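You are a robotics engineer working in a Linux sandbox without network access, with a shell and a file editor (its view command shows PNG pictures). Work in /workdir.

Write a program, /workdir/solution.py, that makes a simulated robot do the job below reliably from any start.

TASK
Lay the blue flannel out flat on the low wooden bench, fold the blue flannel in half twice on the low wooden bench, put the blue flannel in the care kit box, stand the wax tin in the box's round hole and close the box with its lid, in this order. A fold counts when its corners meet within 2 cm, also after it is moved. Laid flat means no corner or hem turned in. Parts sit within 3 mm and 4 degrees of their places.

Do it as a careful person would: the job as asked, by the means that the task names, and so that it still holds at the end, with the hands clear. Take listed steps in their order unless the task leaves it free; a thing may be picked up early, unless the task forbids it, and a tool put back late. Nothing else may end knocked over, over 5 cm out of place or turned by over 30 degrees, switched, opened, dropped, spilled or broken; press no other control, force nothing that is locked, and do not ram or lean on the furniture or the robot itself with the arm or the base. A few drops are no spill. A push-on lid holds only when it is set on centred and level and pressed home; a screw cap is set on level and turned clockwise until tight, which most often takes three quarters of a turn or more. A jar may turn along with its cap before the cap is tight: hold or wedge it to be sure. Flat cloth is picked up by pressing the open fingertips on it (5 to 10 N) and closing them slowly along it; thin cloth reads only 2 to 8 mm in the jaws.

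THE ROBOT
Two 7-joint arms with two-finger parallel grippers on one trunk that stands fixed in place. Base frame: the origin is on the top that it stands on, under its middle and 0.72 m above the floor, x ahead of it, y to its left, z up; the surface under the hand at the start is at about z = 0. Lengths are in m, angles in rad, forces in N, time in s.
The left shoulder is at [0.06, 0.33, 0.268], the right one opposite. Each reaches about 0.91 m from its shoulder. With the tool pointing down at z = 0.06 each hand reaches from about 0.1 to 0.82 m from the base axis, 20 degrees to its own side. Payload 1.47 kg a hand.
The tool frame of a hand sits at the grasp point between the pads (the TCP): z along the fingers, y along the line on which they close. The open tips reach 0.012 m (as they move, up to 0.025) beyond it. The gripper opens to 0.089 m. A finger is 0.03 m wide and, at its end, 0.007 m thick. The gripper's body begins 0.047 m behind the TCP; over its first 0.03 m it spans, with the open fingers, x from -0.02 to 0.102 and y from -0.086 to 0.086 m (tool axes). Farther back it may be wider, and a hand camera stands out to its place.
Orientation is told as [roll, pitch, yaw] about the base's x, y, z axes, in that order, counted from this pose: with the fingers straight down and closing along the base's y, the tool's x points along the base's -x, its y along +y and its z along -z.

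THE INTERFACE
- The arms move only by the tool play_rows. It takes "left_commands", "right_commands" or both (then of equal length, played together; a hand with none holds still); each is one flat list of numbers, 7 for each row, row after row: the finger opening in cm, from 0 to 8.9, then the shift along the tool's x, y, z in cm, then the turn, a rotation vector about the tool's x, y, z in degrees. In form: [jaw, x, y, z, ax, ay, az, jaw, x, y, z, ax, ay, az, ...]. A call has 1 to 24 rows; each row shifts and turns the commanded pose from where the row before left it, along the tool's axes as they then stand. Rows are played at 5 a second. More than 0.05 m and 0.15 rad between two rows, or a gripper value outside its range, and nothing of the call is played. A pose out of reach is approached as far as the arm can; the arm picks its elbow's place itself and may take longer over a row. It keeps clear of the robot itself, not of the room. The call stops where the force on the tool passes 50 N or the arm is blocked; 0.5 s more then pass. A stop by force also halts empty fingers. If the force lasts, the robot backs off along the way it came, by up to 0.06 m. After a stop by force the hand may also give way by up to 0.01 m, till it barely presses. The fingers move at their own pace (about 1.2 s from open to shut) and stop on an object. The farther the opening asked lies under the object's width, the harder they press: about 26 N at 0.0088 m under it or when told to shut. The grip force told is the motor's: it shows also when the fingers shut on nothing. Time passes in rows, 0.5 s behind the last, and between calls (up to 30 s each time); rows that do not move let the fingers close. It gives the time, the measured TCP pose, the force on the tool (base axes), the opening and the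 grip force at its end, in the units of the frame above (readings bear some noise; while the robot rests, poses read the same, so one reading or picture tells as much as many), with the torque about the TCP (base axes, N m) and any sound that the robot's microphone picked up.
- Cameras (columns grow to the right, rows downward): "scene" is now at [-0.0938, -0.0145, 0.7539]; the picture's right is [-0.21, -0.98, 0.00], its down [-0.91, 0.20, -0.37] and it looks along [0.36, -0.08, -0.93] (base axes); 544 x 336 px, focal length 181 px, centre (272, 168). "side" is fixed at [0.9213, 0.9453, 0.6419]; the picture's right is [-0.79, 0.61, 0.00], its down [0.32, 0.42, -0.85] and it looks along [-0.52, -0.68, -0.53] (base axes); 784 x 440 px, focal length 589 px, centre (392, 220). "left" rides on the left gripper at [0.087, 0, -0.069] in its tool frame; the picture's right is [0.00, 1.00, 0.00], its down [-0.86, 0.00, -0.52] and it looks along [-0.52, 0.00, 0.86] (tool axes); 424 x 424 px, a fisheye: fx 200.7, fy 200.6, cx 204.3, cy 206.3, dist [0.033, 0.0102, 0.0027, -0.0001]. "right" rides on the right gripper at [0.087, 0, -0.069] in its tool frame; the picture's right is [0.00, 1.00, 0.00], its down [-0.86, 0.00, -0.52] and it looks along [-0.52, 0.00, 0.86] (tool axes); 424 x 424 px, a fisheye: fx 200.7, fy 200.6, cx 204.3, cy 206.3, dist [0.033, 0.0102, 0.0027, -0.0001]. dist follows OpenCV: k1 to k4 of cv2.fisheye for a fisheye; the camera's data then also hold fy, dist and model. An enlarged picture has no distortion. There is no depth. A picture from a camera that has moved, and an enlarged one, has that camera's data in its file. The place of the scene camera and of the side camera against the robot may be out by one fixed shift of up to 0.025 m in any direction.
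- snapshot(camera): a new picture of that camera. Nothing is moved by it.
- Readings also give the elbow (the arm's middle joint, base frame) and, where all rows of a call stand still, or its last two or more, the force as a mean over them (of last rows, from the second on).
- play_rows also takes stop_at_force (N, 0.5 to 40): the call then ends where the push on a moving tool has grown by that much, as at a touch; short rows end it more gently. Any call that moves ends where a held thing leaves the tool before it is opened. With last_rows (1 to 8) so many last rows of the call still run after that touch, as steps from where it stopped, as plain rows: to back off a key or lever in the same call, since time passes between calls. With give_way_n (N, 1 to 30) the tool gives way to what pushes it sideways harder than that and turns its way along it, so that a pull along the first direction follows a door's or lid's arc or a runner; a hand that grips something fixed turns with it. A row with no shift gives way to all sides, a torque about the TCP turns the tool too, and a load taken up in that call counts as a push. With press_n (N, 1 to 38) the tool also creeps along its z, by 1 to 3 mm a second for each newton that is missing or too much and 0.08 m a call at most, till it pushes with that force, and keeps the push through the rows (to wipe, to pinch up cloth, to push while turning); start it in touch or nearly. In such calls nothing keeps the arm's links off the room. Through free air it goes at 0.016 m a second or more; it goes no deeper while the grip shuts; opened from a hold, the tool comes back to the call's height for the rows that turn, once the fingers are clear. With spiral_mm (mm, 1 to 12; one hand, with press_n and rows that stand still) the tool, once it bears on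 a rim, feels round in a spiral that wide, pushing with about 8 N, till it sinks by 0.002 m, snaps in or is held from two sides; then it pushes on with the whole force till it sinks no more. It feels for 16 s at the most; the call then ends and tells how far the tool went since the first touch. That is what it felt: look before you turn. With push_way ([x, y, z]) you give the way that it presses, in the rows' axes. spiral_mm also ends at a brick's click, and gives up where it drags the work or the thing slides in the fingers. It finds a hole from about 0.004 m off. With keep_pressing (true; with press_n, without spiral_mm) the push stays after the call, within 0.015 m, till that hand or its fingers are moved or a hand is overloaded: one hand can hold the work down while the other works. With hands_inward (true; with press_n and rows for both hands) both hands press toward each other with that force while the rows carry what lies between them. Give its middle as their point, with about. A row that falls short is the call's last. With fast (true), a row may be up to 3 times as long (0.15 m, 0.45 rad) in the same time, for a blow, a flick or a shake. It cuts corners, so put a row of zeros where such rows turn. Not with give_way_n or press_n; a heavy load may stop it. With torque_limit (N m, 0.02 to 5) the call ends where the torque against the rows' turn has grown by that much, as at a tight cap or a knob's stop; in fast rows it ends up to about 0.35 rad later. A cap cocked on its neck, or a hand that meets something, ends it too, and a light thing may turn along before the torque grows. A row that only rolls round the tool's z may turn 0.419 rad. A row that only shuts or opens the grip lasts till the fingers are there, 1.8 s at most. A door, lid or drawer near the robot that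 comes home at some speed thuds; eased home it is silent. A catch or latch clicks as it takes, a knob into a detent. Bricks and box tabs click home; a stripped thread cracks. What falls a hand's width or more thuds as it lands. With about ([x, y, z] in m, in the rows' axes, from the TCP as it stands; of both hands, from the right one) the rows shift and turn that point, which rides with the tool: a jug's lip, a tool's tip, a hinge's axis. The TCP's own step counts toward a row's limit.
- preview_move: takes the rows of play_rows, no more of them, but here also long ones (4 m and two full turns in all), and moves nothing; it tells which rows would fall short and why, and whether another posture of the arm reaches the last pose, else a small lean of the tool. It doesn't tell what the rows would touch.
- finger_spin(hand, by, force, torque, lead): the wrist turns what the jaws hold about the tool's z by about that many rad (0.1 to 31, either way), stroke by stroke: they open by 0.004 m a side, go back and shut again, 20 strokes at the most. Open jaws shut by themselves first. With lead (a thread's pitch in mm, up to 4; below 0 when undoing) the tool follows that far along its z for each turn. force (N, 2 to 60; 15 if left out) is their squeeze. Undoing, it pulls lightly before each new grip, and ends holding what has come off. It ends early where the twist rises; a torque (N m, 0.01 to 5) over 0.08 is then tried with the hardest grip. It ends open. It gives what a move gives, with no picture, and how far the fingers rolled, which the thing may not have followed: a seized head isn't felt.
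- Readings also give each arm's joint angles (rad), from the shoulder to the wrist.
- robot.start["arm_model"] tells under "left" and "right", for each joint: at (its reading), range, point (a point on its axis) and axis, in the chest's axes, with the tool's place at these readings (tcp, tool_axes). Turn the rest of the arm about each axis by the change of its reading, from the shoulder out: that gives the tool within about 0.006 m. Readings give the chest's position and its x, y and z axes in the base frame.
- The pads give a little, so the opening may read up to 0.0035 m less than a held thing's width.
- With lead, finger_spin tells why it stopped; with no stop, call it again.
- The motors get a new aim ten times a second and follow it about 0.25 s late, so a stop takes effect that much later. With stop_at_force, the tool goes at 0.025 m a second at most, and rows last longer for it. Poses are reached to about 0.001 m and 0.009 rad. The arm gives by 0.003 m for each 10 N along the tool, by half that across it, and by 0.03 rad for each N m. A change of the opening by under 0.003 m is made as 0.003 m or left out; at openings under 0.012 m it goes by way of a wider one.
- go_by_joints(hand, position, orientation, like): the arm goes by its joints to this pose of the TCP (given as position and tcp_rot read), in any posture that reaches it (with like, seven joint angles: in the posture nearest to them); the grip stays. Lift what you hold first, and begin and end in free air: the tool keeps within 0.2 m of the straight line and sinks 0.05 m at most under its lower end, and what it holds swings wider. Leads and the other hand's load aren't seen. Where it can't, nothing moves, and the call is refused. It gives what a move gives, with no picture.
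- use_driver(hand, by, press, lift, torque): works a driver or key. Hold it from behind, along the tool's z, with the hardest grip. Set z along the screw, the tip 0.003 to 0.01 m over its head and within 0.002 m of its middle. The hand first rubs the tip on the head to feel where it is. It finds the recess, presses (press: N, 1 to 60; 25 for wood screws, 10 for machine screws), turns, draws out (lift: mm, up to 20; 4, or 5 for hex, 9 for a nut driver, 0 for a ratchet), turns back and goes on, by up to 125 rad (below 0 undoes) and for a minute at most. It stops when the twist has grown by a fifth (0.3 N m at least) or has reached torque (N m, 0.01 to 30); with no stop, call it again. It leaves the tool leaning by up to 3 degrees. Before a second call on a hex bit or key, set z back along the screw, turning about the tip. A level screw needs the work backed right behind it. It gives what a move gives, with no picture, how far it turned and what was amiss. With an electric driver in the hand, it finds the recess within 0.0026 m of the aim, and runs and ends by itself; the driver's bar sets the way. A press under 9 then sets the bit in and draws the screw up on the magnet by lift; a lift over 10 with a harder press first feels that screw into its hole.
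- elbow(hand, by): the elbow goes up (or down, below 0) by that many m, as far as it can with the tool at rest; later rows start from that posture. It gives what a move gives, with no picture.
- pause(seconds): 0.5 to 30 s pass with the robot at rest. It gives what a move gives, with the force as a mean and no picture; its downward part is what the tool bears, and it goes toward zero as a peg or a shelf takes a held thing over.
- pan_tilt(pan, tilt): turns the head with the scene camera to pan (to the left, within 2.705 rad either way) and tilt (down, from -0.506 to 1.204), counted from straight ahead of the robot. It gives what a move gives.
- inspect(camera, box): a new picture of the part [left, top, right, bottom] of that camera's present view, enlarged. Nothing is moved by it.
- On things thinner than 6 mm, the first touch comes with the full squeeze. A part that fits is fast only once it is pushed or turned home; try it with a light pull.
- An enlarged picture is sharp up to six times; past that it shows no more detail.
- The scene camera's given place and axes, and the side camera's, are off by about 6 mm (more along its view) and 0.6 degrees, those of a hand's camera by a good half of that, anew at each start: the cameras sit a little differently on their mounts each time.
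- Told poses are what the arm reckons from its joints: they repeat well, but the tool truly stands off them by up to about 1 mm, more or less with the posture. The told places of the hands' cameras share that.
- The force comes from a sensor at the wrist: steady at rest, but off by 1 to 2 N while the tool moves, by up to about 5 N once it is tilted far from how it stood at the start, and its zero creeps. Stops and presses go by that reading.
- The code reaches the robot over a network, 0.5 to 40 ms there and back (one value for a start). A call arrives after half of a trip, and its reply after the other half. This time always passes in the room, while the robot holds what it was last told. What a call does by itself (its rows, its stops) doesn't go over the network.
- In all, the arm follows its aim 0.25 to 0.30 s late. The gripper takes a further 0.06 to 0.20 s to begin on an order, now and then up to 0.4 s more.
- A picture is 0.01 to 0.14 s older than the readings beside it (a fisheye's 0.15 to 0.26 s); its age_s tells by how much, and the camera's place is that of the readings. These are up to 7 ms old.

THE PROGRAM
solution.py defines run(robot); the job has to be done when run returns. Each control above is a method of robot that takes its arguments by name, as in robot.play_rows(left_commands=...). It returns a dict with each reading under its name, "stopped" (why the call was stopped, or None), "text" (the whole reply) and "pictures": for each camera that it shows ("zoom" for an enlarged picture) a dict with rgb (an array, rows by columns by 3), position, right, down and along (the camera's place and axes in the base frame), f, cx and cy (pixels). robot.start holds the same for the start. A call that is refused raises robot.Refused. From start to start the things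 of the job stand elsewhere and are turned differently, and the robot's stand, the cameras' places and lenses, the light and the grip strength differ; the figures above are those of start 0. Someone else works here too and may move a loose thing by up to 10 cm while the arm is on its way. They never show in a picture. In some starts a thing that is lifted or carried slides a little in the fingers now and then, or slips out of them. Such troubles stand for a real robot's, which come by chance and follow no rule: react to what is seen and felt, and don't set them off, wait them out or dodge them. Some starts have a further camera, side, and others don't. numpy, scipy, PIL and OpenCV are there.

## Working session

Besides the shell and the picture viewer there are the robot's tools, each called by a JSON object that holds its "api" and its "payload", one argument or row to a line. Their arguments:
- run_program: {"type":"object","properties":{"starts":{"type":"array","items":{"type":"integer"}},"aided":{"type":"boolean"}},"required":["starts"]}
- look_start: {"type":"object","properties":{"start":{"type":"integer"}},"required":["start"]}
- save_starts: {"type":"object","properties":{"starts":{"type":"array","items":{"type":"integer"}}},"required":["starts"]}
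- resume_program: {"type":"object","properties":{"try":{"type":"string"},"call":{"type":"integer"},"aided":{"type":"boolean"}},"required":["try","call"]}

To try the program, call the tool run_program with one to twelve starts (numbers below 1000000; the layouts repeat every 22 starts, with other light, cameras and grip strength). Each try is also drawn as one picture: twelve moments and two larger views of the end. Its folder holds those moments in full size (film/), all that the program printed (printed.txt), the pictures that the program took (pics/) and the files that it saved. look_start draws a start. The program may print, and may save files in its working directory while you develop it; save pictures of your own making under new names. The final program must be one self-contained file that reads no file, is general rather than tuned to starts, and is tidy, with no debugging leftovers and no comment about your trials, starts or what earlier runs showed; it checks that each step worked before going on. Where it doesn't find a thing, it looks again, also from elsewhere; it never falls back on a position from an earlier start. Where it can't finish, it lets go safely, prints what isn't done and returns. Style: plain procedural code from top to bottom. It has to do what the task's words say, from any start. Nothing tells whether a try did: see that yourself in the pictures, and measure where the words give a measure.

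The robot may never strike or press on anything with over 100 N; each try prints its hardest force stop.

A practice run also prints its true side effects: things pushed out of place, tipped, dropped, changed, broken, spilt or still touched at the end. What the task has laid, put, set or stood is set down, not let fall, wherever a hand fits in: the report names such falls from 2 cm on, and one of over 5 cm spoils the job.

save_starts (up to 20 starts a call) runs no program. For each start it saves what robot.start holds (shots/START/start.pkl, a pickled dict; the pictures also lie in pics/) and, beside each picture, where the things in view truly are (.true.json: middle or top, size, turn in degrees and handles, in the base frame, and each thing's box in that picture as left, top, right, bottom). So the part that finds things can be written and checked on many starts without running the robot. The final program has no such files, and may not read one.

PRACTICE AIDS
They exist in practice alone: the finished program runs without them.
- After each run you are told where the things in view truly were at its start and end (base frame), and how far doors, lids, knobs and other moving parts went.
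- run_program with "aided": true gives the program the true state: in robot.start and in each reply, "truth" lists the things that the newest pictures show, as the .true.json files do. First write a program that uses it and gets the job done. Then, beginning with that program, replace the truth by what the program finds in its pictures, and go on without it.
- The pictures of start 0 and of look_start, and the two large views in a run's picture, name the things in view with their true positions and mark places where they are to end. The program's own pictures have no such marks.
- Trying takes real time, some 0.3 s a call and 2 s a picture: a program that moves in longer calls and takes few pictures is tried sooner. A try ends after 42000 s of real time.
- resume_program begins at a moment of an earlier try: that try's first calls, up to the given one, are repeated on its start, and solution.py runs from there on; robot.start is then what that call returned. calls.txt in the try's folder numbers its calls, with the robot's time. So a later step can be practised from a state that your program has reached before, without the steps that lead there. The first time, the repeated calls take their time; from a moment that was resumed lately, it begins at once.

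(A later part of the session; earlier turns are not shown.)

```bash
cd /workdir && cat src/clothact.py src/e7.py
```

```text
# ---------------------------------------------------------------- gripping the flannel

def come_down(grips):
    """From above onto the flannel, ready to stop at anything hard."""
    must(move({hand: changed(grip, z=0.05) for hand, grip in grips.items()}, jaw_step=0.02))
    must(move(grips, step=0.01, stop_at_force=12))


def squeeze(tracks, press):
    """Presses the open fingertips on the cloth and shuts them along it."""
    come_down({hand: track[0] for hand, track in tracks.items()})
    play({hand: track[:1] * 2 + track for hand, track in tracks.items()}, press_n=press)
    for _ in range(2):
        if min(ROBOT[hand + "_grasp_force"] for hand in tracks) < 15:
            call("pause", seconds=0.6)
    note_bite(tracks)


def pinch(grips):
    squeeze({hand: list(np.linspace(grip, changed(grip, jaw=0), 5)) for hand, grip in grips.items()}, 7)


def with_opening(p, jaw):
    """The pose with another opening and the fingertips as high as before: wide open, the fingers reach less far."""
    return np.r_[p[:3] + tool_axes(p)[:, 2] * np.interp(jaw, (0.04, 0.06, 0.075, OPEN), (0, 0.004, 0.008, 0.013)), p[3:6], jaw]


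def gather(grips, hem_hand):
    """Pushes both layers up into a ridge between the fingertips, the crease's end first, and then takes that ridge by its top."""
    tracks = {}
    for hand, grip in grips.items():
        jaws = list(np.linspace(grip[6], 0.028, 7))
        jaws = jaws[:1] * 5 + jaws + jaws[-1:] if hand == hem_hand else jaws[:1] * 3 + jaws + jaws[-1:] * 3
        tracks[hand] = [with_opening(grip, jaw) for jaw in jaws]
    come_down({hand: track[0] for hand, track in tracks.items()})
    play(tracks, press_n=7)
    must(move({hand: [changed(grip, z=0.016, jaw=jaw) for jaw in (0.028, 0)] for hand, grip in grips.items()}, rest=2))
    note_bite(tracks)


def scoop(hand, grip, inward):
    """One finger holds the layers down while the other pushes their edge up against it."""
    jaws = list(np.arange(grip[6], 0.0125, -0.005)) + [0.0, 0.0]
    shut = [0.0] + [grip[6] - max(jaw, 0.007) for jaw in jaws[:-1]]
    squeeze({hand: [changed(grip, xy=grip[:2] + inward * by / 2, jaw=jaw) for jaw, by in zip(jaws, shut)]}, 8)


def let_go(hands, opening=0.04):
    """Opens the fingers while they press lightly, which flattens what they held, and draws the hands up."""
    play({hand: [measured(hand)] * 3 + list(np.linspace(measured(hand), changed(measured(hand), jaw=opening), 4)[1:]) for hand in hands}, press_n=3)
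    must(move({hand: [changed(measured(hand), z=0.035), leaned(hand, changed(measured(hand), z=0.1, toward=(0, 0)))] for hand in hands}, step=[0.015, 0.04]))


def free_hands():
    """Sets down whatever the hands hold, opens them and raises them."""
    for hand in HANDS:
        if holds(hand):
            move({hand: changed(measured(hand), z=0.007)}, step=0.02, stop_at_force=5)
    for hand in HANDS:
        p = changed(measured(hand), jaw=max(JAW[hand], width(hand) + 0.02))
        if p[2] < 0.09:
            move({hand: p}, rest=2)
            move({hand: leaned(hand, changed(p, z=0.12, toward=(0, 0)))}, step=0.02, stop_at_force=20)


# ---------------------------------------------------------------- laying the flannel flat
# A corner has its point, its two hems, and a side: which of them leads to the corner that the other hand takes.

def spun(vectors, turn):
    return np.asarray(vectors) @ np.array([heading(turn), left_of(heading(turn))])


def carried(p, pivot, to, turn):
    """A pose after the flannel has been turned about the pivot and brought with it to another place."""
    return np.r_[to + spun(p[:2] - pivot, turn), p[2], p[3] + turn, spun(p[4:6], turn), p[6]]


def carried_corner(corner, to):
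    """A gripped corner as it lies when the hand has gone on to another pose."""
    grip, turn = corner["grip"], to[3] - corner["grip"][3]
    return dict(corner, grip=to, point=to[:2] + spun(corner["point"] - grip[:2], turn), hems=spun(corner["hems"], turn))


def with_grip(corner, bite=0.0):
    """The corner with a grip across its hem, one finger just off the cloth."""
    hem = corner["hems"][corner["side"]]
    inward = left_of(hem) * (1 - 2 * corner["side"])
    return dict(corner, grip=pose(corner["point"] + 0.013 * hem + (V["inset"] + bite / 2) * inward, 0.007, angle_of(hem), 0.04 + bite))


def dragged(hand, corner, anchor):
    """The hand's pose when it has dragged a gripped corner away from the anchor."""
    end = drag_end(hand, anchor, corner["grip"][:2])
    return pose(end, 0.02, corner["grip"][3] + wrap(angle_of(anchor - end) - angle_of(corner["hems"].sum(0))), 0)


def spread_plan(corners, first, held):
    """The paths of both hands till the flannel lies at the work place, or None. The first hand brings its corner to held
    before the other takes its own."""
    trailing = 1 - 2 * corners["right"]["side"]
    centre, along = work_place(trailing)
    back = trailing * left_of(along)
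    line = centre - back * (SIDE / 2 - 0.012)
    taken = {**corners, first: carried_corner(corners[first], held)}
    across = unit(taken["left"]["grip"][:2] - taken["right"]["grip"][:2])
    paths = {}
    for hand, sign in zip(HANDS, (1, -1)):
        grip, hem = taken[hand]["grip"], taken[hand]["hems"][taken[hand]["side"]]
        yaw = grip[3] + wrap(angle_of(-sign * across) - angle_of(hem)) + wrap(angle_of(along) - angle_of(across))
        taking = [corners[hand]["grip"], held, held] if hand == first else [changed(grip, z=0.7), changed(grip, z=0.7), grip]
        paths[hand] = taking + [changed(grip, xy=grip[:2] - 0.008 * sign * across, z=0.12, jaw=0),
                                pose(line + 0.36 * back + 0.115 * sign * along, 0.275, yaw, 0), pose(line + 0.135 * sign * along, 0.01, yaw, 0)]
    paths = best_turns(paths)
    return paths and {"paths": paths, "centre": centre, "along": along, "back": back, "line": line}


def take_corner(hand, grip):
    """Tells whether the fingers got a sound bite."""
    travel({hand: changed(grip, z=0.1)})
    pinch({hand: grip})
    if 0.0018 < width(hand) < 0.012:
        return True
    let_go([hand], grip[6])
    return False


def first_corner(view, bite):
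    """Chooses two neighbouring corners. Returns the hand that takes the surer one, the corners, the plan, and whether the
    second has to be looked for again once the first has been pulled."""
    found, outline = corners_around("left", view["outline"])
    lid_gaps = point_gaps(outline, footprint("lid"))
    for doubt, a, b in neighbours(found, outline)[:6]:
        for corners in sorted(({"left": a, "right": b}, {"left": b, "right": a}), key=lambda c: -pair_room(c["left"]["point"], c["right"]["point"])):
            corners = {hand: with_grip(corner, bite) for hand, corner in corners.items()}
            room = {hand: min(finger_room(corner["grip"]) - 0.002, reach_room(hand, corner["point"]) + 0.05) for hand, corner in corners.items()}
            first = min(HANDS, key=lambda hand: corners[hand]["doubt"] + 100 * (room[hand] < 0) + 2 * (hand == "right")
                        + 8 * (np.linalg.norm(corners[hand]["point"] - outline[lid_gaps.argmin()]) < 0.12 and lid_gaps.min() < 0.012))
            grip, away = corners[first]["grip"], corners[first]["grip"][:2] - corners[other(first)]["grip"][:2]
            held = changed(grip, xy=grip[:2] + unit(away) * max(0.24 - np.linalg.norm(away), 0), z=0.03, jaw=0)
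            if room[first] < 0 or corners[first]["doubt"] > 6:
                continue
            if (lid_gaps.min() < 0.012 or room[other(first)] < 0 or corners[other(first)]["doubt"] > 3 or finger_room(held) < 0
                    or pair_room(corners["left"]["point"], corners["right"]["point"]) < -0.06):
                tail = lid_gaps.argmin() if lid_gaps.min() < 0.012 else np.linalg.norm(outline - grip[:2], axis=1).argmax()
                held = dragged(first, corners[first], outline[tail])
                moved = carried_corner(corners[first], held)
                hem = unit(moved["hems"].sum(0) + moved["hems"][moved["side"]])
                corners[other(first)] = with_grip({"point": moved["point"] + 0.28 * hem, "hems": np.array([-hem, -hem]), "side": 1 - moved["side"]})
            plan = spread_plan(corners, first, held)
            log("pair", doubt, first, corners, held, bool(plan))
            if plan:
                note_pair(corners, first, held)
                return first, corners, plan, np.linalg.norm(held[:2] - grip[:2]) > 0.002
    raise Trouble("no corner can be taken")


def second_corner(first, corner, near, bite):
    """Looks with the free hand for the neighbour of the corner that the first hand holds."""
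    hand = other(first)
    found, outline = corners_around(hand, rectangle(near, 0, (0.21, 0.21)))
    found = [c for c in found if 0.15 < np.linalg.norm(c["point"] - corner["point"]) < 0.32]
    for doubt, a, b in neighbours([dict(corner, doubt=0.0)] + found, outline):
        if doubt < 8 and ("grip" in a or "grip" in b):
            corners = {first: a, hand: with_grip(b, bite)} if "grip" in a else {first: b, hand: with_grip(a, bite)}
            plan = finger_room(corners[hand]["grip"]) > 0.002 and reach_room(hand, corners[hand]["point"]) > -0.05 and spread_plan(corners, first, corner["grip"])
            log("second", doubt, corners[hand], bool(plan))
            if plan:
                note_pair(corners, first, corner["grip"])
                return corners, plan
    raise Trouble("no second corner can be taken")


def trail(hand, end):
    """Lays what hangs from one hand out in a line, from above the anchor to the end."""
    must(move({hand: [leaned(hand, changed(end, xy=hanging_anchor(hand), z=0.3)), end]}, step=0.035))
    AT["flannel"] = (hanging_anchor(hand) + end[:2]) / 2


def hanging_anchor(hand):
    return work_place(-1)[0] + np.array([0.04, -0.17] if hand == "left" else [0.0, 0.19])


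def pull_taut(plan):
    """Moves the raised hands apart till the hem between them pulls; returns half their distance."""
    tops, along = {hand: path[4] for hand, path in plan["paths"].items()}, plan["along"]
    middle, pulls = (tops["left"][:2] + tops["right"][:2]) / 2, []
    for half in (0.11, 0.119, 0.125, 0.129, 0.132, 0.135, 0.1375, 0.14, 0.1425):
        must(move({hand: leaned(hand, changed(tops[hand], xy=middle + sign * along * half)) for hand, sign in zip(HANDS, (1, -1))}))
        pulls.append((np.array(ROBOT["right_wrist_force"]) - ROBOT["left_wrist_force"])[:2] @ along / 2)
        if pulls[-1] > min(pulls[0], 0.3) + 0.6:
            break
    log("span", 2 * half, np.round(pulls, 2))
    STAT.append("span%.0f" % (2000 * half))
    return half - 0.002 * (pulls[-1] > 2)


def lay_out(plan):
    """Lifts the flannel by the two corners held and lays it down, its lower hem grazing the bench so that it trails."""
    paths, along, back = plan["paths"], plan["along"], plan["back"]
    must(move({hand: path[3] for hand, path in paths.items()}, step=0.025))
    if not all(map(holds, HANDS)):
        raise Trouble("a corner slipped out of the fingers")
    half = pull_taut(plan)
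    spy("taut", np.r_[plan["line"] + 0.3 * back, 0.15], 0.32)
    must(move({hand: [leaned(hand, changed(paths[hand][5], xy=plan["line"] + back * behind + sign * along * half, z=z))
                      for behind, z in ((0.22, 0.237), (0.03, 0.022), (0, 0.007))] for hand, sign in zip(HANDS, (1, -1))}, step=0.03))
    let_go(HANDS)
    AT["flannel"] = plan["centre"]


def spread(view, bite):
    """Takes the flannel by two neighbouring corners and lays it out. Where one slips, the other is kept."""
    first, corners, plan, look_again = first_corner(view, bite)
    path = plan["paths"][first]
    corner, near = dict(corners[first], grip=path[0]), corners[other(first)]["point"]
    if not take_corner(first, path[0]):
        return False
    must(move({first: [changed(path[0], z=0.03, jaw=0), path[1]]}, step=0.025))
    for _ in range(4):
        if look_again:
            corners, plan = second_corner(first, carried_corner(corner, measured(first)), near, bite)
        hand, look_again = other(first), True
        corners = {first: corner, hand: dict(corners[hand], grip=plan["paths"][hand][2])}
        near = corners[hand]["point"]
        if not take_corner(hand, corners[hand]["grip"]):
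            bite = min(bite + 0.01, 0.02)
            continue
        try:
            lay_out(plan)
            return True
        except Trouble:
            STAT.append("slip")
            if holds("left") == holds("right"):
                raise
        first = "left" if holds("left") else "right"
        corner = corners[first]
        move({other(first): leaned(other(first), changed(measured(other(first)), z=max(measured(other(first))[2], 0.12), jaw=0.04))})
        travel({})
        end = dragged(first, carried_corner(corner, measured(first)), hanging_anchor(first))
        end[3] = within_turn(first, end[:2], end[3])
        trail(first, end)
        near = end[:2] + 0.26 * unit(hanging_anchor(first) - end[:2])
    raise Trouble("the flannel would not spread")


def shake_out(view):
    """Lifts the flannel by its top layer near a corner, so that its folds fall open, and lays it down in a line."""
    spots = view["points"][cv2.distanceTransform(view["mask"], cv2.DIST_L2, 3) > 18][::7, :2]
    gaps = np.array([point_gaps(spots, thing) for thing in things()])
    gaps[0] = np.abs(gaps[0] + WALL / 2)
    room = np.minimum(gaps.min(0) - 0.035, 0.75 - np.linalg.norm(spots - SHOULDER["left"], axis=1))
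    spot = spots[(np.linalg.norm(spots - view["centre"], axis=1) + 10 * np.minimum(room, 0)).argmax()]
    grip = best_turn("left", leaned("left", pose(spot, 0.01, angle_of(spot - view["centre"]), 0.036)))
    travel({"left": changed(grip, z=0.1)})
    pinch({"left": grip})
    if not holds("left"):
        raise Trouble("the fingers caught nothing")
    must(move({"left": leaned("left", changed(grip, z=0.2, jaw=0))}, step=0.03))
    anchor = hanging_anchor("left")
    end = drag_end("left", anchor, anchor)
    yaw = within_turn("left", end, grip[3])
    must(move({"left": leaned("left", pose((anchor + end) / 2, 0.41, yaw, 0))}, rest=4))
    trail("left", pose(end, 0.008, yaw, 0))
    let_go(["left"])


def stretch_hem(view):
    """Strokes the corners of the shortest hem outward under the shut fingertips."""
    corners = corners_of(view)
    lengths = side_lengths(corners)
    pairs = [max(((k, (k + 1) % 4), ((k + 1) % 4, k)), key=lambda p: pair_room(corners[p[0]], corners[p[1]])) for k in range(4)]
    for k in np.argsort(lengths):
        paths = {}
        for hand, (end, far) in zip(HANDS, (pairs[k], pairs[k][::-1])):
            diagonal = unit(corners[end] - corners.mean(0))
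            out = unit(diagonal + V["hemward"] * unit(corners[end] - corners[far]))
            start = corners[end] - 0.016 * diagonal
            strokes = [leaned(hand, pose(start + s * out, 0.007, angle_of(out) + np.pi / 2, 0)) for s in np.arange(0, 0.028 + 0.6 * (SIDE - lengths[k]), 0.002)]
            free = np.cumprod([finger_room(p) > 0.002 and reach_room(hand, p[:2]) > -0.06 for p in strokes]).sum()
            paths[hand] = [strokes[0], strokes[free - 1]] if free else None
        paths = all(paths.values()) and best_turns(paths)
        if paths:
            STAT.append("hem%.0f" % (1000 * lengths[k]))
            travel({hand: leaned(hand, changed(path[0], z=0.08)) for hand, path in paths.items()})
            come_down({hand: path[0] for hand, path in paths.items()})
            play({hand: [path[0]] * 3 + list(np.linspace(path[0], path[1], 7)) for hand, path in paths.items()}, press_n=V["stroke n"])
            must(move({hand: [changed(measured(hand), z=0.04), leaned(hand, changed(measured(hand), z=0.1, jaw=0.04))] for hand in HANDS}))
            return


# ---------------------------------------------------------------- folding the flannel

def tipped(p, way, angle):
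    """The pose with the wrist tipped along way about the fingertips."""
    return pose_of(p[:3], Rot.from_rotvec(np.r_[left_of(way) * angle, 0]).as_matrix() @ tool_axes(p), p[3], p[6])


def leave_crease(hands, way, ahead, rise):
    """Opens the fingers backward and draws the hands away forward, so that the crease lies down."""
    paths = {}
    for hand in hands:
        p = changed(measured(hand), jaw=0.016)
        closing = tool_axes(p)[:, 1]
        p[:3] -= 0.004 * closing * np.sign(closing[:2] @ way)
        away = changed(p, xy=p[:2] + ahead * way, z=p[2] + rise)
        paths[hand] = [p, away, leaned(hand, changed(away, z=0.1, toward=(0, 0)))]
    must(move({hand: path[0] for hand, path in paths.items()}, rest=2))
    must(move({hand: path[1:] for hand, path in paths.items()}, step=[0.008, 0.03]))


def fold(grips, take, middle, way, landing):
    """Takes the flannel on the line of the fold, lifts it till both halves hang, and lays them down together around middle.
    landing: the poses on the way down, each as how far behind the crease's place, how high and how far tipped."""
    pivot, across = (grips["left"][:2] + grips["right"][:2]) / 2, grips["left"][:2] - grips["right"][:2]
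    turn = wrap(angle_of(left_of(way)) - angle_of(across), np.pi)
    crease, paths = middle + way * (SIDE / 4 - 0.008), {}
    share = next((share for share in (1, 0.8, 0.6, 0.4, 0.2) if all(
        within_reach(hand, tipped(carried(grip, pivot, crease + 0.025 * way, turn), way, share * landing[-1][2])) for hand, grip in grips.items())), 0)
    STAT.append("tip%.2f" % (share * landing[-1][2]))
    for hand, grip in grips.items():
        down = [tipped(changed(carried(grip, pivot, crease - behind * way, turn), z=z, jaw=0), way, share * tip) for behind, z, tip in landing]
        top = changed(grip, z=down[0][2], jaw=0)
        paths[hand] = [grip, top, carried(top, pivot, (pivot + crease - landing[0][0] * way) / 2, turn / 2)] + down
    paths = best_turns(paths)
    if paths is None:
        raise Trouble("the hands have no room to fold")
    log("fold paths", paths, way_gap(paths["left"], paths["right"]))
    travel({hand: changed(path[0], z=0.1) for hand, path in paths.items()})
    take({hand: path[0] for hand, path in paths.items()})
    spy("fold pinched", np.r_[pivot, 0.02], 0.17)
    if min(map(width, HANDS)) < 0.0015:
        let_go(HANDS, grips["left"][6])
        raise Trouble("the fingers caught too little")
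    AT["flannel"] = middle
    must(move({hand: path[1:4] for hand, path in paths.items()}, step=0.025, rest=2))
    note_bite(paths)
    spy("fold top", np.mean([path[3][:3] for path in paths.values()], 0) - [0, 0, 0.08], 0.2)
    must(move({hand: path[4:] for hand, path in paths.items()}, step=0.02))
    spy("fold landed", np.r_[middle, 0.01], 0.18)
    leave_crease(HANDS, way, 0.025, 0.006)


def fold_first(view):
    """Returns the way from the open hems to the crease."""
    corners = corners_of(view)
    mids = (corners + np.roll(corners, -1, 0)) / 2
    k = max(range(4), key=lambda k: pair_room(mids[k], mids[k - 2]))
    along = unit(mids[k] - mids[k - 2])
    middle, way = strip_place(along)
    grips = {hand: pose(mid - sign * 0.012 * along, 0.007, angle_of(along), 0.045) for hand, mid, sign in zip(HANDS, (mids[k], mids[k - 2]), (1, -1))}
    fold(grips, pinch, middle, way, V["land1"])
    return way


def edge_toward(view, out):
    """The middle of the side of the folded flannel that faces about this way, on its very edge, and the side's normal."""
    corners = corners_of(view)
    sides = np.roll(corners, -1, 0) - corners
    k = cross(out, sides / side_lengths(corners)[:, None]).argmax()
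    mid, out = corners[k] + sides[k] / 2, -left_of(unit(sides[k]))
    d = view["outline"] - mid
    near = (np.abs(cross(out, d)) < 0.02) & (np.abs(d @ out) < 0.04)
    return mid + out * np.median(d[near] @ out), out


def fold_second(view, first_way):
    """Folds the doubled flannel. The hands lean outward, so that the pads' outer corners bear on the crease and on the hems."""
    crease, hem = (edge_toward(view, sign * first_way)[0] for sign in (1, -1))
    hem_hand = "left" if hem[1] > crease[1] else "right"
    ends = {hem_hand: hem, other(hem_hand): crease}
    across = unit(ends["left"] - ends["right"])
    way = -left_of(across)
    grips = {hand: pose(ends[hand] - 0.017 * sign * across, 0.012, angle_of(-sign * across), 0.08, 0.25 * sign * across) for hand, sign in zip(HANDS, (1, -1))}
    fold(grips, lambda grips: gather(grips, hem_hand), (crease + hem) / 2 - 0.01 * way, way, V["land2"])
    return way


def into_box(view, first_way, second_way):
    """Takes the folded flannel by its last crease and draws it low over the box's near wall onto the felt."""
    crease, out = edge_toward(view, second_way)
    aside = -np.sign(left_of(out) @ first_way) * 0.015
    point, forward = crease + aside * left_of(out), heading(AT["box"][2])
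    felt = AT["box"][:2] - 0.035 * left_of(forward)
    forward *= np.sign(forward @ (felt - point))
    grip = pose(point - (V["inside"] - 0.01) / 2 * out, 0.01, angle_of(out) + np.pi / 2, V["inside"] + 0.01, 0.07 * out)
    held = changed(grip, xy=point - 0.02 * out, z=0.04, jaw=0, toward=(0, 0))
    yaw = grip[3] + wrap(angle_of(forward) - angle_of(out))
    over = [leaned("left", pose(felt + aside * left_of(forward) + ahead * forward, z, yaw, 0))
            for ahead, z in ((-0.17, 0.035), (-0.135, 0.07), (-0.07, 0.07), (0.01, 0.05), (0.055, 0.016))]
    path = best_turn("left", [grip, held] + over)
    travel({"left": changed(path[0], z=0.1)})
    scoop("left", path[0], -out)
    must(move({"left": path[1]}, step=0.015, rest=2))
    note_bite(["left"])
    spy("scoop lifted", np.r_[point - 0.04 * out, 0.02], 0.12)
    if not holds("left"):
        raise Trouble("the fingers caught nothing")
    AT["flannel"] = felt
    must(move({"left": path[2:]}, step=0.02))
    note_bite(["left"])
    spy("box landed", np.r_[felt, 0.03], 0.16)
    leave_crease(["left"], forward, 0.02, 0.025)


def lies_in_box(view):
    felt = placed(AT["box"], [0, -0.035, 0])
    return inside(rectangle(felt, AT["box"][2], (0.2, 0.2)), view["outline"]) > -0.003


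def pack_flannel():
    """Looks at the flannel and does the next thing that it needs, till it lies in the box, folded twice."""
    folds, ways, hems, loose, bite, expected, failures = -1, [None, None], 0.0, True, 0.0, -1, 0
    while ROBOT["clock"] < V["limit"]:
        try:
            view = see_flannel((0.39, 0.39, 0.33, 0.26)[expected + 1])
            shown = folds_shown(view)
            failures *= shown == folds
            folds = expected = shown if shown is not None and shown <= folds + 1 and failures < 3 else -1
            cloth_stat(shown, view)
            if folds == 0:
                hems, loose, expected = 0.0, False, 1
                ways[0] = fold_first(view)
            elif folds == 1:
                expected = 2
                ways[1] = fold_second(view, ways[0])
            elif folds == 2:
                locate("box")
                if lies_in_box(view):
                    return
                into_box(view, *ways)
            elif view["area"] > 0.8 * SIDE**2 and squarely(view) and side_lengths(corners_of(view)).sum() > hems + 0.004:
                hems = side_lengths(corners_of(view)).sum()
                stretch_hem(view)
            elif (not loose and view["area"] < 0.62 * SIDE**2) or point_gaps(view["outline"], footprint("box")).min() < -0.02:
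                hems, loose = 0.0, True
                STAT.append("shake")
                shake_out(view)
            else:
                hems, loose = 0.0, False
                loose = not spread(view, bite)
                bite = min(bite + 0.01, 0.02) if loose else 0.0
        except Trouble as trouble:
            note_trouble(trouble)
            failures += 1
            free_hands()
            find_things(sweep(0))
    raise Trouble("the flannel would not lie as it should")

ORDER = XORDER

def run(robot):
    ROBOT.update(robot.start, robot=robot)
    k = int(np.argmin(np.linalg.norm(np.array(ORDER) - robot.start["left_position"], axis=1)))
    early = k % 2
    V.update({"inset": (0.012, 0.016)[k // 2 % 2], "hemward": (0, 1)[k // 4 % 2], "stroke n": (4, 2.5)[k // 3 % 2], "side": (1, -1)[k // 6 % 2], "inside": (0.03, 0.034)[k // 2 % 2], "limit": 400, "tries": 5})
    t1, t2 = (0.0, 0.35, 0.35)[k % 3], 0.55
    V["land1"] = ((0.242, 0.155, t1 * (k % 3 == 2)), (0.117, 0.111, t1 * (1 if k % 3 == 2 else 0.3)), (0.025, 0.02, t1), (0, 0.009, t1))
    V["land2"] = ((0.235, 0.151, t2 * early), (0.11, 0.107, t2 * (1 if early else 0.3)), (0.025, 0.023, t2), (0, 0.012, t2))
    V.update(XVAR)
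    log(k, V); print("k", k)
    for part in (survey, pack_flannel, lambda: persist(place_tin, "tin"), lambda: persist(place_lid, "lid")):
        try:
            part()
        except Trouble as e:
            note_trouble(e); free_hands()
        except Exception:
            log(traceback.format_exc()); STAT.append(traceback.format_exc()[-150:])
            free_hands()
        STAT.append("@%.0f\n" % ROBOT["clock"])
    travel({})
    log("STAT", *STAT)
    print("real", round(time.time() - T0))
```

```bash
cd /workdir && cat src/vis.py src/clothvis.py src/plan.py
```

```text
# ---------------------------------------------------------------- cameras

MOUNT = {"left": np.zeros(6), "right": np.zeros(6)}


def frame(pic, mount=None):
    """Place and axes (columns: right, down, along) of a picture's camera, with the mount's error taken out."""
    axes = np.stack([pic["right"], pic["down"], pic["along"]], 1)
    if mount is None:
        mount = MOUNT.get(pic.get("camera"), np.zeros(6))
    return pic["position"] + axes @ mount[:3], axes @ Rot.from_rotvec(mount[3:]).as_matrix()


def bend(pic, t):
    k = pic["dist"]
    return t * (1 + k[0] * t**2 + k[1] * t**4 + k[2] * t**6 + k[3] * t**8)


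def project(pic, points, mount=None):
    eye, axes = frame(pic, mount)
    d = (np.asarray(points, float) - eye) @ axes
    if pic.get("model") == "fisheye":
        r = np.hypot(d[..., 0], d[..., 1]) + 1e-12
        scale = bend(pic, np.arctan2(r, d[..., 2])) / r
    else:
        scale = 1 / np.maximum(d[..., 2], 1e-6)
    return d[..., :2] * scale[..., None] * [pic["f"], pic.get("fy", pic["f"])] + [pic["cx"] - HALF_PX, pic["cy"] - HALF_PX]


def rays(pic, pixels, mount=None):
    eye, axes = frame(pic, mount)
    xy = (np.asarray(pixels, float) - [pic["cx"] - HALF_PX, pic["cy"] - HALF_PX]) / [pic["f"], pic.get("fy", pic["f"])]
    if pic.get("model") == "fisheye":
        r = np.linalg.norm(xy, axis=-1, keepdims=True) + 1e-12
        grid = np.linspace(0, 1.5, 600)
        xy = xy / r * np.tan(np.interp(r, bend(pic, grid), grid))
    d = np.concatenate([xy, np.ones_like(xy[..., :1])], -1) @ axes.T
    return eye, d / np.linalg.norm(d, axis=-1, keepdims=True)


def on_plane(pic, pixels, z, mount=None):
    eye, d = rays(pic, pixels, mount)
    return eye + d * ((z - eye[2]) / d[..., 2:])


def clear_view(pic, pixels):
    """Which pixels show the room, and not the gripper or the lens's rim."""
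    u, v = pixels[..., 0], pixels[..., 1]
    h, w = pic["rgb"].shape[:2]
    ok = (u >= 1) & (v >= 1) & (u <= w - 2) & (v <= h - 2)
    if pic.get("model") == "fisheye":
        ok &= (np.hypot(u - pic["cx"], v - pic["cy"]) < 212) & (v < pic["cy"] + 22)
    return ok


def top_view(pic, centre, half, z, cell=0.001):
    """The picture laid on the plane at height z: image (rows along x, columns along y), valid mask, cell centres."""
    steps = (np.arange(int(round(2 * half / cell))) + 0.5) * cell - half
    x, y = np.meshgrid(centre[0] + steps, centre[1] + steps, indexing="ij")
    points = np.stack([x, y, np.full_like(x, z)], -1)
    uv = project(pic, points).astype(np.float32)
    image = cv2.remap(np.ascontiguousarray(pic["rgb"], np.float32), uv[..., 0], uv[..., 1], cv2.INTER_CUBIC)
    return np.clip(image, 0, 255), clear_view(pic, uv), points


def peak_offset(a, b, c):
    return 0.5 * (a - c) / min(a - 2 * b + c, -1e-9)


def long_edges(fine, valid):
    """Where a band-passed view shows the outlines of things, as against the small marks of the bench."""
    strong = ((np.abs(fine) > 0.07) & valid).astype(np.uint8)
    _, labels, stats, _ = cv2.connectedComponentsWithStats(strong)
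    long = np.maximum(stats[:, cv2.CC_STAT_WIDTH], stats[:, cv2.CC_STAT_HEIGHT]) > 35
    long[0] = False
    return long[labels]


def calibrate(camera, pics, centre):
    """Finds how a camera really sits on its hand, from the bench's marks as several pictures show them."""
    size, reach = 11, 15
    matches = []
    views = []
    for pic in pics:
        image, valid, points = top_view(pic, centre, 0.32, 0.0)
        grey = np.log(image.mean(2) + 8)
        fine = cv2.GaussianBlur(grey, (0, 0), 1.3) - cv2.GaussianBlur(grey, (0, 0), 6)
        valid &= np.linalg.norm(points[..., :2] - pic["position"][:2], axis=-1) < 1.3 * pic["position"][2]
        valid &= (image[..., 0] > image[..., 2]) & ~long_edges(fine, valid)
        views.append((fine, cv2.erode(valid.astype(np.uint8), np.ones((2 * size + 5,) * 2), borderValue=0)))
    for a, b in combinations(range(len(pics)), 2):
        both = views[a][1] & views[b][1] & (camera in (pics[a]["camera"], pics[b]["camera"]))
        both[:size + reach] = both[-size - reach:] = both[:, :size + reach] = both[:, -size - reach:] = 0
        spots = cv2.goodFeaturesToTrack(views[a][0], 120, 0.001, 14, mask=both, blockSize=9)
        for j, i in ([] if spots is None else spots[:, 0].astype(int)):
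            patch = views[a][0][i - size:i + size + 1, j - size:j + size + 1]
            wide = size + reach
            score = cv2.matchTemplate(views[b][0][i - wide:i + wide + 1, j - wide:j + wide + 1], patch, cv2.TM_CCOEFF_NORMED)
            m, n = np.unravel_index(score.argmax(), score.shape)
            rivals = score[np.hypot(*(np.indices(score.shape) - [[[m]], [[n]]])) > 4.5].max()
            if score[m, n] < max(0.7, rivals + 0.15) or not (0 < m < 2 * reach and 0 < n < 2 * reach):
                continue
            shift = [m - reach + peak_offset(*score[m - 1:m + 2, n]), n - reach + peak_offset(*score[m, n - 1:n + 2]), 0]
            matches.append((a, b, project(pics[a], points[i, j]), project(pics[b], points[i, j] + 0.001 * np.array(shift))))
    if len(matches) < 20:
        return False
    index = np.array([m[:2] for m in matches])
    pixels = np.array([m[2:] for m in matches])

    def misfit(mount):
        seen = np.zeros((len(matches), 2, 2))
        for k, pic in enumerate(pics):
            seen[index == k] = on_plane(pic, pixels[index == k], 0.0, mount if pic["camera"] == camera else None)[:, :2]
        return np.r_[(seen[:, 0] - seen[:, 1]).ravel() * 1000, mount[:3] * 100, mount[3:] * 60]

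    mount = np.zeros(6)
    for scale in (3.0, 1.0, 0.4):
        mount = least_squares(misfit, mount, loss="cauchy", f_scale=scale, x_scale=0.003).x
    agree = np.linalg.norm(misfit(mount)[:-6].reshape(-1, 2), axis=1) < 1.0
    log("calibration", len(matches), agree.sum(), np.median(np.abs(misfit(mount)[:-6])), mount * 1000)
    if agree.sum() < 15:
        return False
    MOUNT[camera] = mount
    return True

# ---------------------------------------------------------------- seeing the flannel

def tints(image):
    """Logarithms of green to red and of blue to green: colour, whatever the brightness."""
    image = cv2.GaussianBlur(image, (0, 0), 0.8) + 3
    return np.log(image[..., 1] / image[..., 0]), np.log(image[..., 2] / image[..., 1])


def cloth_mask(image, valid, least_blue):
    """The flannel in a top view: the bluish patch that holds the most plain blue."""
    green, blue = tints(image)
    core = valid & (blue > 0.03) & (green + blue > 0.15) & (image[..., 2] > 25)
    loose = (valid & (blue > least_blue) & (green + blue > -0.12)).astype(np.uint8)
    count, labels = cv2.connectedComponents(cv2.morphologyEx(loose, cv2.MORPH_OPEN, np.ones((2, 2))) & loose, connectivity=4)
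    votes = np.bincount(labels[core], minlength=count)
    votes[0] = 0
    if votes.max() < 300:
        return np.zeros_like(loose)
    mask = cv2.dilate((labels == votes.argmax()).astype(np.uint8), np.ones((3, 3))) & loose
    outlines = cv2.findContours(mask, cv2.RETR_EXTERNAL, cv2.CHAIN_APPROX_NONE)[0]
    return cv2.drawContours(np.zeros_like(mask), [max(outlines, key=cv2.contourArea)], -1, 1, cv2.FILLED)


def outline_of(mask, points):
    """The outline of a mask in the base frame, counter-clockwise, a point every millimetre."""
    cells = max(cv2.findContours(mask, cv2.RETR_EXTERNAL, cv2.CHAIN_APPROX_NONE)[0], key=len)[:, 0]
    line = gaussian_filter1d(points[cells[:, 1], cells[:, 0], :2], 1.0, axis=0, mode="wrap")
    if cross(line, np.roll(line, -1, 0)).sum() < 0:
        line = line[::-1]
    line = np.vstack([line, line[:1]])
    run = np.r_[0, np.cumsum(np.linalg.norm(np.diff(line, axis=0), axis=1))]
    at = np.arange(0, run[-1], 0.001)
    return np.stack([np.interp(at, run, line[:, 0]), np.interp(at, run, line[:, 1])], 1)


def cross(a, b):
    return a[..., 0] * b[..., 1] - a[..., 1] * b[..., 0]


def unit(v):
    return np.asarray(v, float) / (np.linalg.norm(v) + 1e-12)


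def fit_line(points):
    """Middle, direction (from the first point to the last) and scatter of a run of points."""
    middle = points.mean(0)
    _, spread, axes = np.linalg.svd(points - middle, full_matrices=False)
    return middle, axes[0] * np.sign(axes[0] @ (points[-1] - points[0])), spread[1] / np.sqrt(len(points))


def meet(p, d, q, e):
    return p + d * cross(q - p, e) / (cross(d, e) + 1e-12)


def cloth_view(pic, centre, half=0.3, z=0.002):
    """What one picture shows of the flannel, or None."""
    image, valid, points = top_view(pic, centre, half, z)
    least_blue = -0.13
    if "box" in AT:
        least_blue = np.where(point_gaps(points[..., :2], footprint("box")) < 0.004, 0.06, least_blue)
    mask = cloth_mask(image, valid, least_blue)
    if mask.sum() < 3000:
        return None
    rim = cv2.erode(valid.astype(np.uint8), np.ones((7, 7)), borderValue=0) == 0
    return {"pic": pic, "z": z, "image": image, "mask": mask, "points": points, "rim": rim, "outline": outline_of(mask, points),
            "whole": not (mask.astype(bool) & rim).any(), "area": mask.sum() * 1e-6, "centre": points[mask > 0][:, :2].mean(0)}


def sample(view, grid, xy):
    cells = np.round((np.asarray(xy) - view["points"][0, 0, :2]) / 0.001).astype(int).clip(0, len(grid) - 1)
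    return grid[cells[..., 0], cells[..., 1]]


def tips_of(view):
    """The pointed places of the outline, each with the two hems that leave it, counter-clockwise first."""
    line = view["outline"]
    back, ahead = line - np.roll(line, 9, 0), np.roll(line, -9, 0) - line
    turn = np.arctan2(cross(back, ahead), (back * ahead).sum(1))
    tips = []
    for k in np.flatnonzero((turn > 0.65) & (turn == maximum_filter1d(turn, 17, mode="wrap"))):
        if sample(view, view["rim"], line[k]):
            continue
        sides = []
        for way in (1, -1):
            middle, direction, _ = fit_line(line[(k + way * np.arange(3, 17)) % len(line)])
            straight = 16
            for length in range(20, 64, 4):
                longer = fit_line(line[(k + way * np.arange(3, length + 1)) % len(line)])
                if longer[2] > 0.0006:
                    break
                straight = length
                if length <= 32:
                    middle, direction, _ = longer
            sides.append((middle, direction, straight))
        (p, d, run_d), (q, e, run_e) = sides
        point, angle = meet(p, d, q, e), np.degrees(np.arccos(np.clip(d @ e, -1, 1)))
        blunt = np.linalg.norm(point - line[k])
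        doubt = max(abs(angle - 88) - 12, 0) / 15 + max(blunt - 0.002, 0) * 500 + (60 - max(run_d, run_e)) / 20 + max(36 - min(run_d, run_e), 0) / 20
        tips.append({"point": point if blunt < 0.008 else line[k], "hems": np.array([d, e]), "doubt": doubt, "eye": frame(view["pic"])[0]})
    return tips


def crossing(eyes, points):
    """Where the rays from these eyes through these points of the bench meet, and by how much they miss each other."""
    ways = np.c_[points, np.full(len(points), 0.002)] - eyes
    ways /= np.linalg.norm(ways, axis=1)[:, None]
    across = np.eye(3) - ways[:, :, None] * ways[:, None]
    point = np.linalg.solve(across.sum(0) + np.diag([0, 0, 1e-4]), np.einsum("kij,kj->i", across, eyes))
    return point, np.linalg.norm(np.einsum("kij,kj->ki", across, point - eyes), axis=1).max()


def likely_corners(views):
    """The tips that several views show, the least doubtful first: a true corner lies on the bench, square and with straight
    hems, and the end of a fold doesn't."""
    groups = []
    for tip in sorted((tip for view in views for tip in tips_of(view)), key=lambda tip: tip["doubt"]):
        for group in groups:
            if (np.linalg.norm(group[0]["point"] - tip["point"]) < 0.012 and unit(group[0]["hems"].sum(0)) @ unit(tip["hems"].sum(0)) > 0.7
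                    and not any(np.allclose(known["eye"], tip["eye"]) for known in group)):
                group.append(tip)
                break
        else:
            groups.append([tip])
    corners = []
    for group in (group for group in groups if len(group) > 1):
        every = {key: np.array([tip[key] for tip in group]) for key in group[0]}
        point, miss = crossing(every["eye"], every["point"])
        doubt = np.median(every["doubt"]) + min(max(point[2] - 0.0035, 0) * 300, 3) + max(miss - 0.001, 0) * 700 + 0.7 * (len(views) - len(group))
        corners.append({"point": point[:2], "hems": np.array([unit(hem) for hem in np.median(every["hems"], 0)]), "doubt": doubt})
    return sorted(corners, key=lambda corner: corner["doubt"])


def neighbours(corners, outline):
    """Pairs of corners that one hem may join, the likeliest first; each corner's side tells which of its hems that is."""
    line = gaussian_filter1d(outline, 4.0, axis=0, mode="wrap")
    run = np.cumsum(np.linalg.norm(line - np.roll(line, 1, 0), axis=1))
    gaps = [np.linalg.norm(line - corner["point"], axis=1) for corner in corners]
    pairs = []
    for (a, from_a), (b, from_b) in permutations(zip(corners, gaps), 2):
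        length = (run[from_b.argmin()] - run[from_a.argmin()]) % run[-1] + max(from_a.min(), from_b.min())
        doubt = a["doubt"] + b["doubt"] + max(length - 0.31, 0) * 60 + max(0.2 - length, 0) * 25
        pairs.append((doubt, dict(a, side=0), dict(b, side=1)))
    return sorted(pairs, key=lambda pair: pair[0])


def corners_of(view):
    """The four corners of a flannel that lies squarely, counter-clockwise, each from the two edges next to it."""
    line = view["outline"]
    rough = cv2.boxPoints(cv2.minAreaRect((line * 1000).astype(np.float32))).astype(float) / 1000
    if cross(rough[1] - rough[0], rough[2] - rough[1]) < 0:
        rough = rough[::-1]
    corners = []
    for k in range(4):
        ways = [unit(rough[(k + 1) % 4] - rough[k]), unit(rough[k - 1] - rough[k])]
        edges = []
        for way, inward in (ways, ways[::-1]):
            along, inside = (line - rough[k]) @ way, (line - rough[k]) @ inward
            near = (along > 0.018) & (along < 0.07) & (inside < np.minimum(0.8 * along, 0.035))
            edges.append(fit_line(line[near])[:2] if near.sum() > 15 else (rough[k], way))
        point = meet(*edges[0], *edges[1])
        corners.append(point if np.linalg.norm(point - rough[k]) < 0.05 else rough[k])
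    return np.array(corners)


def side_lengths(corners):
    return np.linalg.norm(np.roll(corners, -1, 0) - corners, axis=1)


def squarely(view):
    """Whether the outline has four corners and not much besides."""
    corners = corners_of(view)
    gaps = np.linalg.norm(view["outline"][:, None] - corners, axis=-1).min(0)
    return gaps.max() < 0.012 and inside(corners, view["outline"]) > -0.032


def folds_shown(view):
    """How many neat folds the outline tells of: 0 where the flannel lies flat, None where it is neither flat nor neatly folded."""
    corners = corners_of(view)
    sides, share = np.sort(side_lengths(corners)), view["area"] / SIDE**2
    short, long = np.sort(cv2.minAreaRect((view["outline"] * 1000).astype(np.float32))[1]) / 1000
    gap = np.linalg.norm(view["outline"][:, None] - corners, axis=-1).min(0).max()
    log("shape", "share %.3f" % share, sides, "rect %.3f %.3f gap %.4f" % (short, long, gap))
    if share > 0.965 and sides[0] > 0.288 and gap < 0.006:
        return 0
    if 0.47 < share and short < 0.159 and 0.288 < sides[2] and long < 0.312 and gap < 0.01:
        return 1
    if 0.235 < share and long < 0.166 and gap < 0.012:
        return 2
    return None

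# ---------------------------------------------------------------- where to work

def rectangle(centre, yaw, size):
    """Corners, counter-clockwise."""
    a, b = heading(yaw) * size[0] / 2, left_of(heading(yaw)) * size[1] / 2
    return np.asarray(centre)[:2] + np.array([a + b, b - a, -a - b, a - b])


def outside(shape, other):
    """How far the points of other lie beyond the best-parting edge of a convex, counter-clockwise shape."""
    edges = np.roll(shape, -1, -2) - shape
    edges = edges / np.linalg.norm(edges, axis=-1, keepdims=True)
    return cross(other[..., None, :, :] - shape[..., :, None, :], edges[..., :, None, :]).min(-1).max(-1)


def inside(shape, other):
    """How far all points of other lie within a convex, counter-clockwise shape."""
    edges = np.roll(shape, -1, 0) - shape
    return (cross(edges[:, None], other[..., None, :, :] - shape[:, None]) / np.linalg.norm(edges, axis=1)[:, None]).min((-2, -1))


def shapes_gap(a, b):
    return np.maximum(outside(a, b), outside(b, a))


def footprint(name):
    return rectangle(AT[name], AT[name][2], BOX)


def things():
    """The outlines of all that stands on the bench but the flannel."""
    return [footprint("box"), footprint("lid"), rectangle(AT["tin"], 0, (2 * TIN_RADIUS,) * 2), rectangle((0, 0), 0, (0.18, 0.12)),
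            *(rectangle(SHOULDER[hand], 0, (0.13, 0.13)) for hand in HANDS)]


def clearance(shapes):
    """How far convex shapes stay from the things on the bench, and inside the part of it that those things mark out."""
    bench = cv2.convexHull(np.vstack(things()).astype(np.float32))[:, 0].astype(float)
    return np.min([0.02 + inside(bench, shapes)] + [shapes_gap(shapes, thing) for thing in things()], 0)


def finger_room(p):
    """The gap between the fingers of a hand that stands on the bench and the things on it."""
    return min(shapes_gap(rectangle(p, p[3], (0.03, p[6] + 0.02)), thing) for thing in things())


def point_gaps(points, shape):
    """How far each point lies outside a convex, counter-clockwise shape."""
    return outside(shape, points[..., None, :])


def places(yaws):
    """A grid of places in front of the robot, each with all these directions."""
    x, y, yaw = (g.ravel() for g in np.meshgrid(np.arange(0.24, 0.56, 0.01), np.arange(-0.3, 0.31, 0.01), yaws))
    return np.stack([x, y], 1), heading(yaw).T


def work_place(trailing):
    """Where to lay the flannel: its middle and the direction from the right hand to the left. trailing is +1 where the
    flannel is to lie to the left of that direction, else -1."""
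    centre, along = places(np.radians(np.arange(0, 181, 7.5)))
    across = along * SIDE / 2
    ahead = left_of(across)
    front, rear = (1.3, 1.0) if trailing > 0 else (1.0, 1.3)
    room = clearance(centre[:, None] + np.stack([across + front * ahead, front * ahead - across, -across - rear * ahead, across - rear * ahead], 1))
    back = trailing * ahead
    arms = np.min([pair_room(centre + 0.9 * across + k * back, centre - 0.9 * across + k * back) for k in (1.5, -0.9)], 0)
    for hand, sign in zip(HANDS, (1, -1)):
        arms = np.minimum(arms, 0.665 - np.linalg.norm(centre + 0.9 * sign * across + 1.5 * back - SHOULDER[hand], axis=1))
    best = (np.minimum(room, arms + 0.015) + 0.1 * np.minimum(arms, 0.05) + 0.1 * np.minimum(room, 0.05)).argmax()
    log("work place", centre[best], along[best], "room", room[best], "arms", arms[best])
    return centre[best], along[best]


def drag_end(hand, anchor, start):
    """Where a hand can drag the flannel to, away from the anchor, so that it trails over free bench within the other hand's reach."""
    way = heading(np.radians(np.arange(0, 360, 5))).T
    end, tail, side = anchor + 0.37 * way, anchor + 0.1 * way, 0.07 * left_of(way)
    room = clearance(np.stack([end + side, tail + side, tail - side, end - side], 1))
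    arms = pair_room(end, tail) if hand == "left" else pair_room(tail, end)
    best = (np.minimum(np.minimum(room, arms), 0.03) - 0.05 * np.linalg.norm(end - start, axis=1)).argmax()
    log("drag end", hand, anchor, end[best], room[best], arms[best])
    return end[best]


def laying_room(middle, across, way, half):
    """The room for both arms when they lay a fold down along way, the hands half to either side and tipped forward at the end."""
    rooms = [pair_room(middle + k * way + half * across, middle + k * way - half * across) for k in (-0.18, 0.08)]
    rooms += [0.72 - np.linalg.norm(middle + 0.23 * way + sign * half * across - SHOULDER[hand], axis=1) for hand, sign in zip(HANDS, (1, -1))]
    return np.min(rooms, 0)


def second_room(middle, across):
    """The room for arms and wrists when the hands, side by side and with their cameras outward, make the second fold."""
    way = -left_of(across)
    rooms = [laying_room(middle, across, way, 0.12)]
    for hand, sign in zip(HANDS, (1, -1)):
        off = [wrap(angle_of(-sign * across) - angle_of(middle + k * way + 0.06 * sign * across - SHOULDER[hand])) for k in (-0.18, 0.1)]
        rooms.append(0.15 * (np.maximum(np.min(off, 0), -np.max(off, 0)) - 0.25))
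    return np.min(rooms, 0)


def strip_place(along_now):
    """Where to lay the flannel down in its first fold, so that both hands can make the second: its middle, and the way to its crease."""
    centre, along = places(angle_of(along_now) + np.radians(np.arange(-60, 61, 7.5)))
    second = second_room(centre, left_of(along) * np.sign(along[:, :1]))
    scores = []
    for side in (1, -1):
        way, end = side * left_of(along), along * SIDE / 2
        quad = np.stack([end + 0.1 * way, 0.1 * way - end, -end - 0.14 * way, end - 0.14 * way], 1)[:, ::side]
        rooms = np.array([clearance(centre[:, None] + quad), laying_room(centre, along, way, 0.136), second])
        scores.append(np.minimum(rooms.min(0), 0.05) + 0.1 * np.minimum(rooms, 0.07).sum(0) + 0.01 * along @ along_now + 0.01 * side * V["side"])
        log("strip", side, centre[scores[-1].argmax()], np.degrees(angle_of(along[scores[-1].argmax()])).round(), rooms[:, scores[-1].argmax()])
    k, best = np.unravel_index(np.argmax(scores), np.shape(scores))
    return centre[best], (1 - 2 * k) * left_of(along[best])
```

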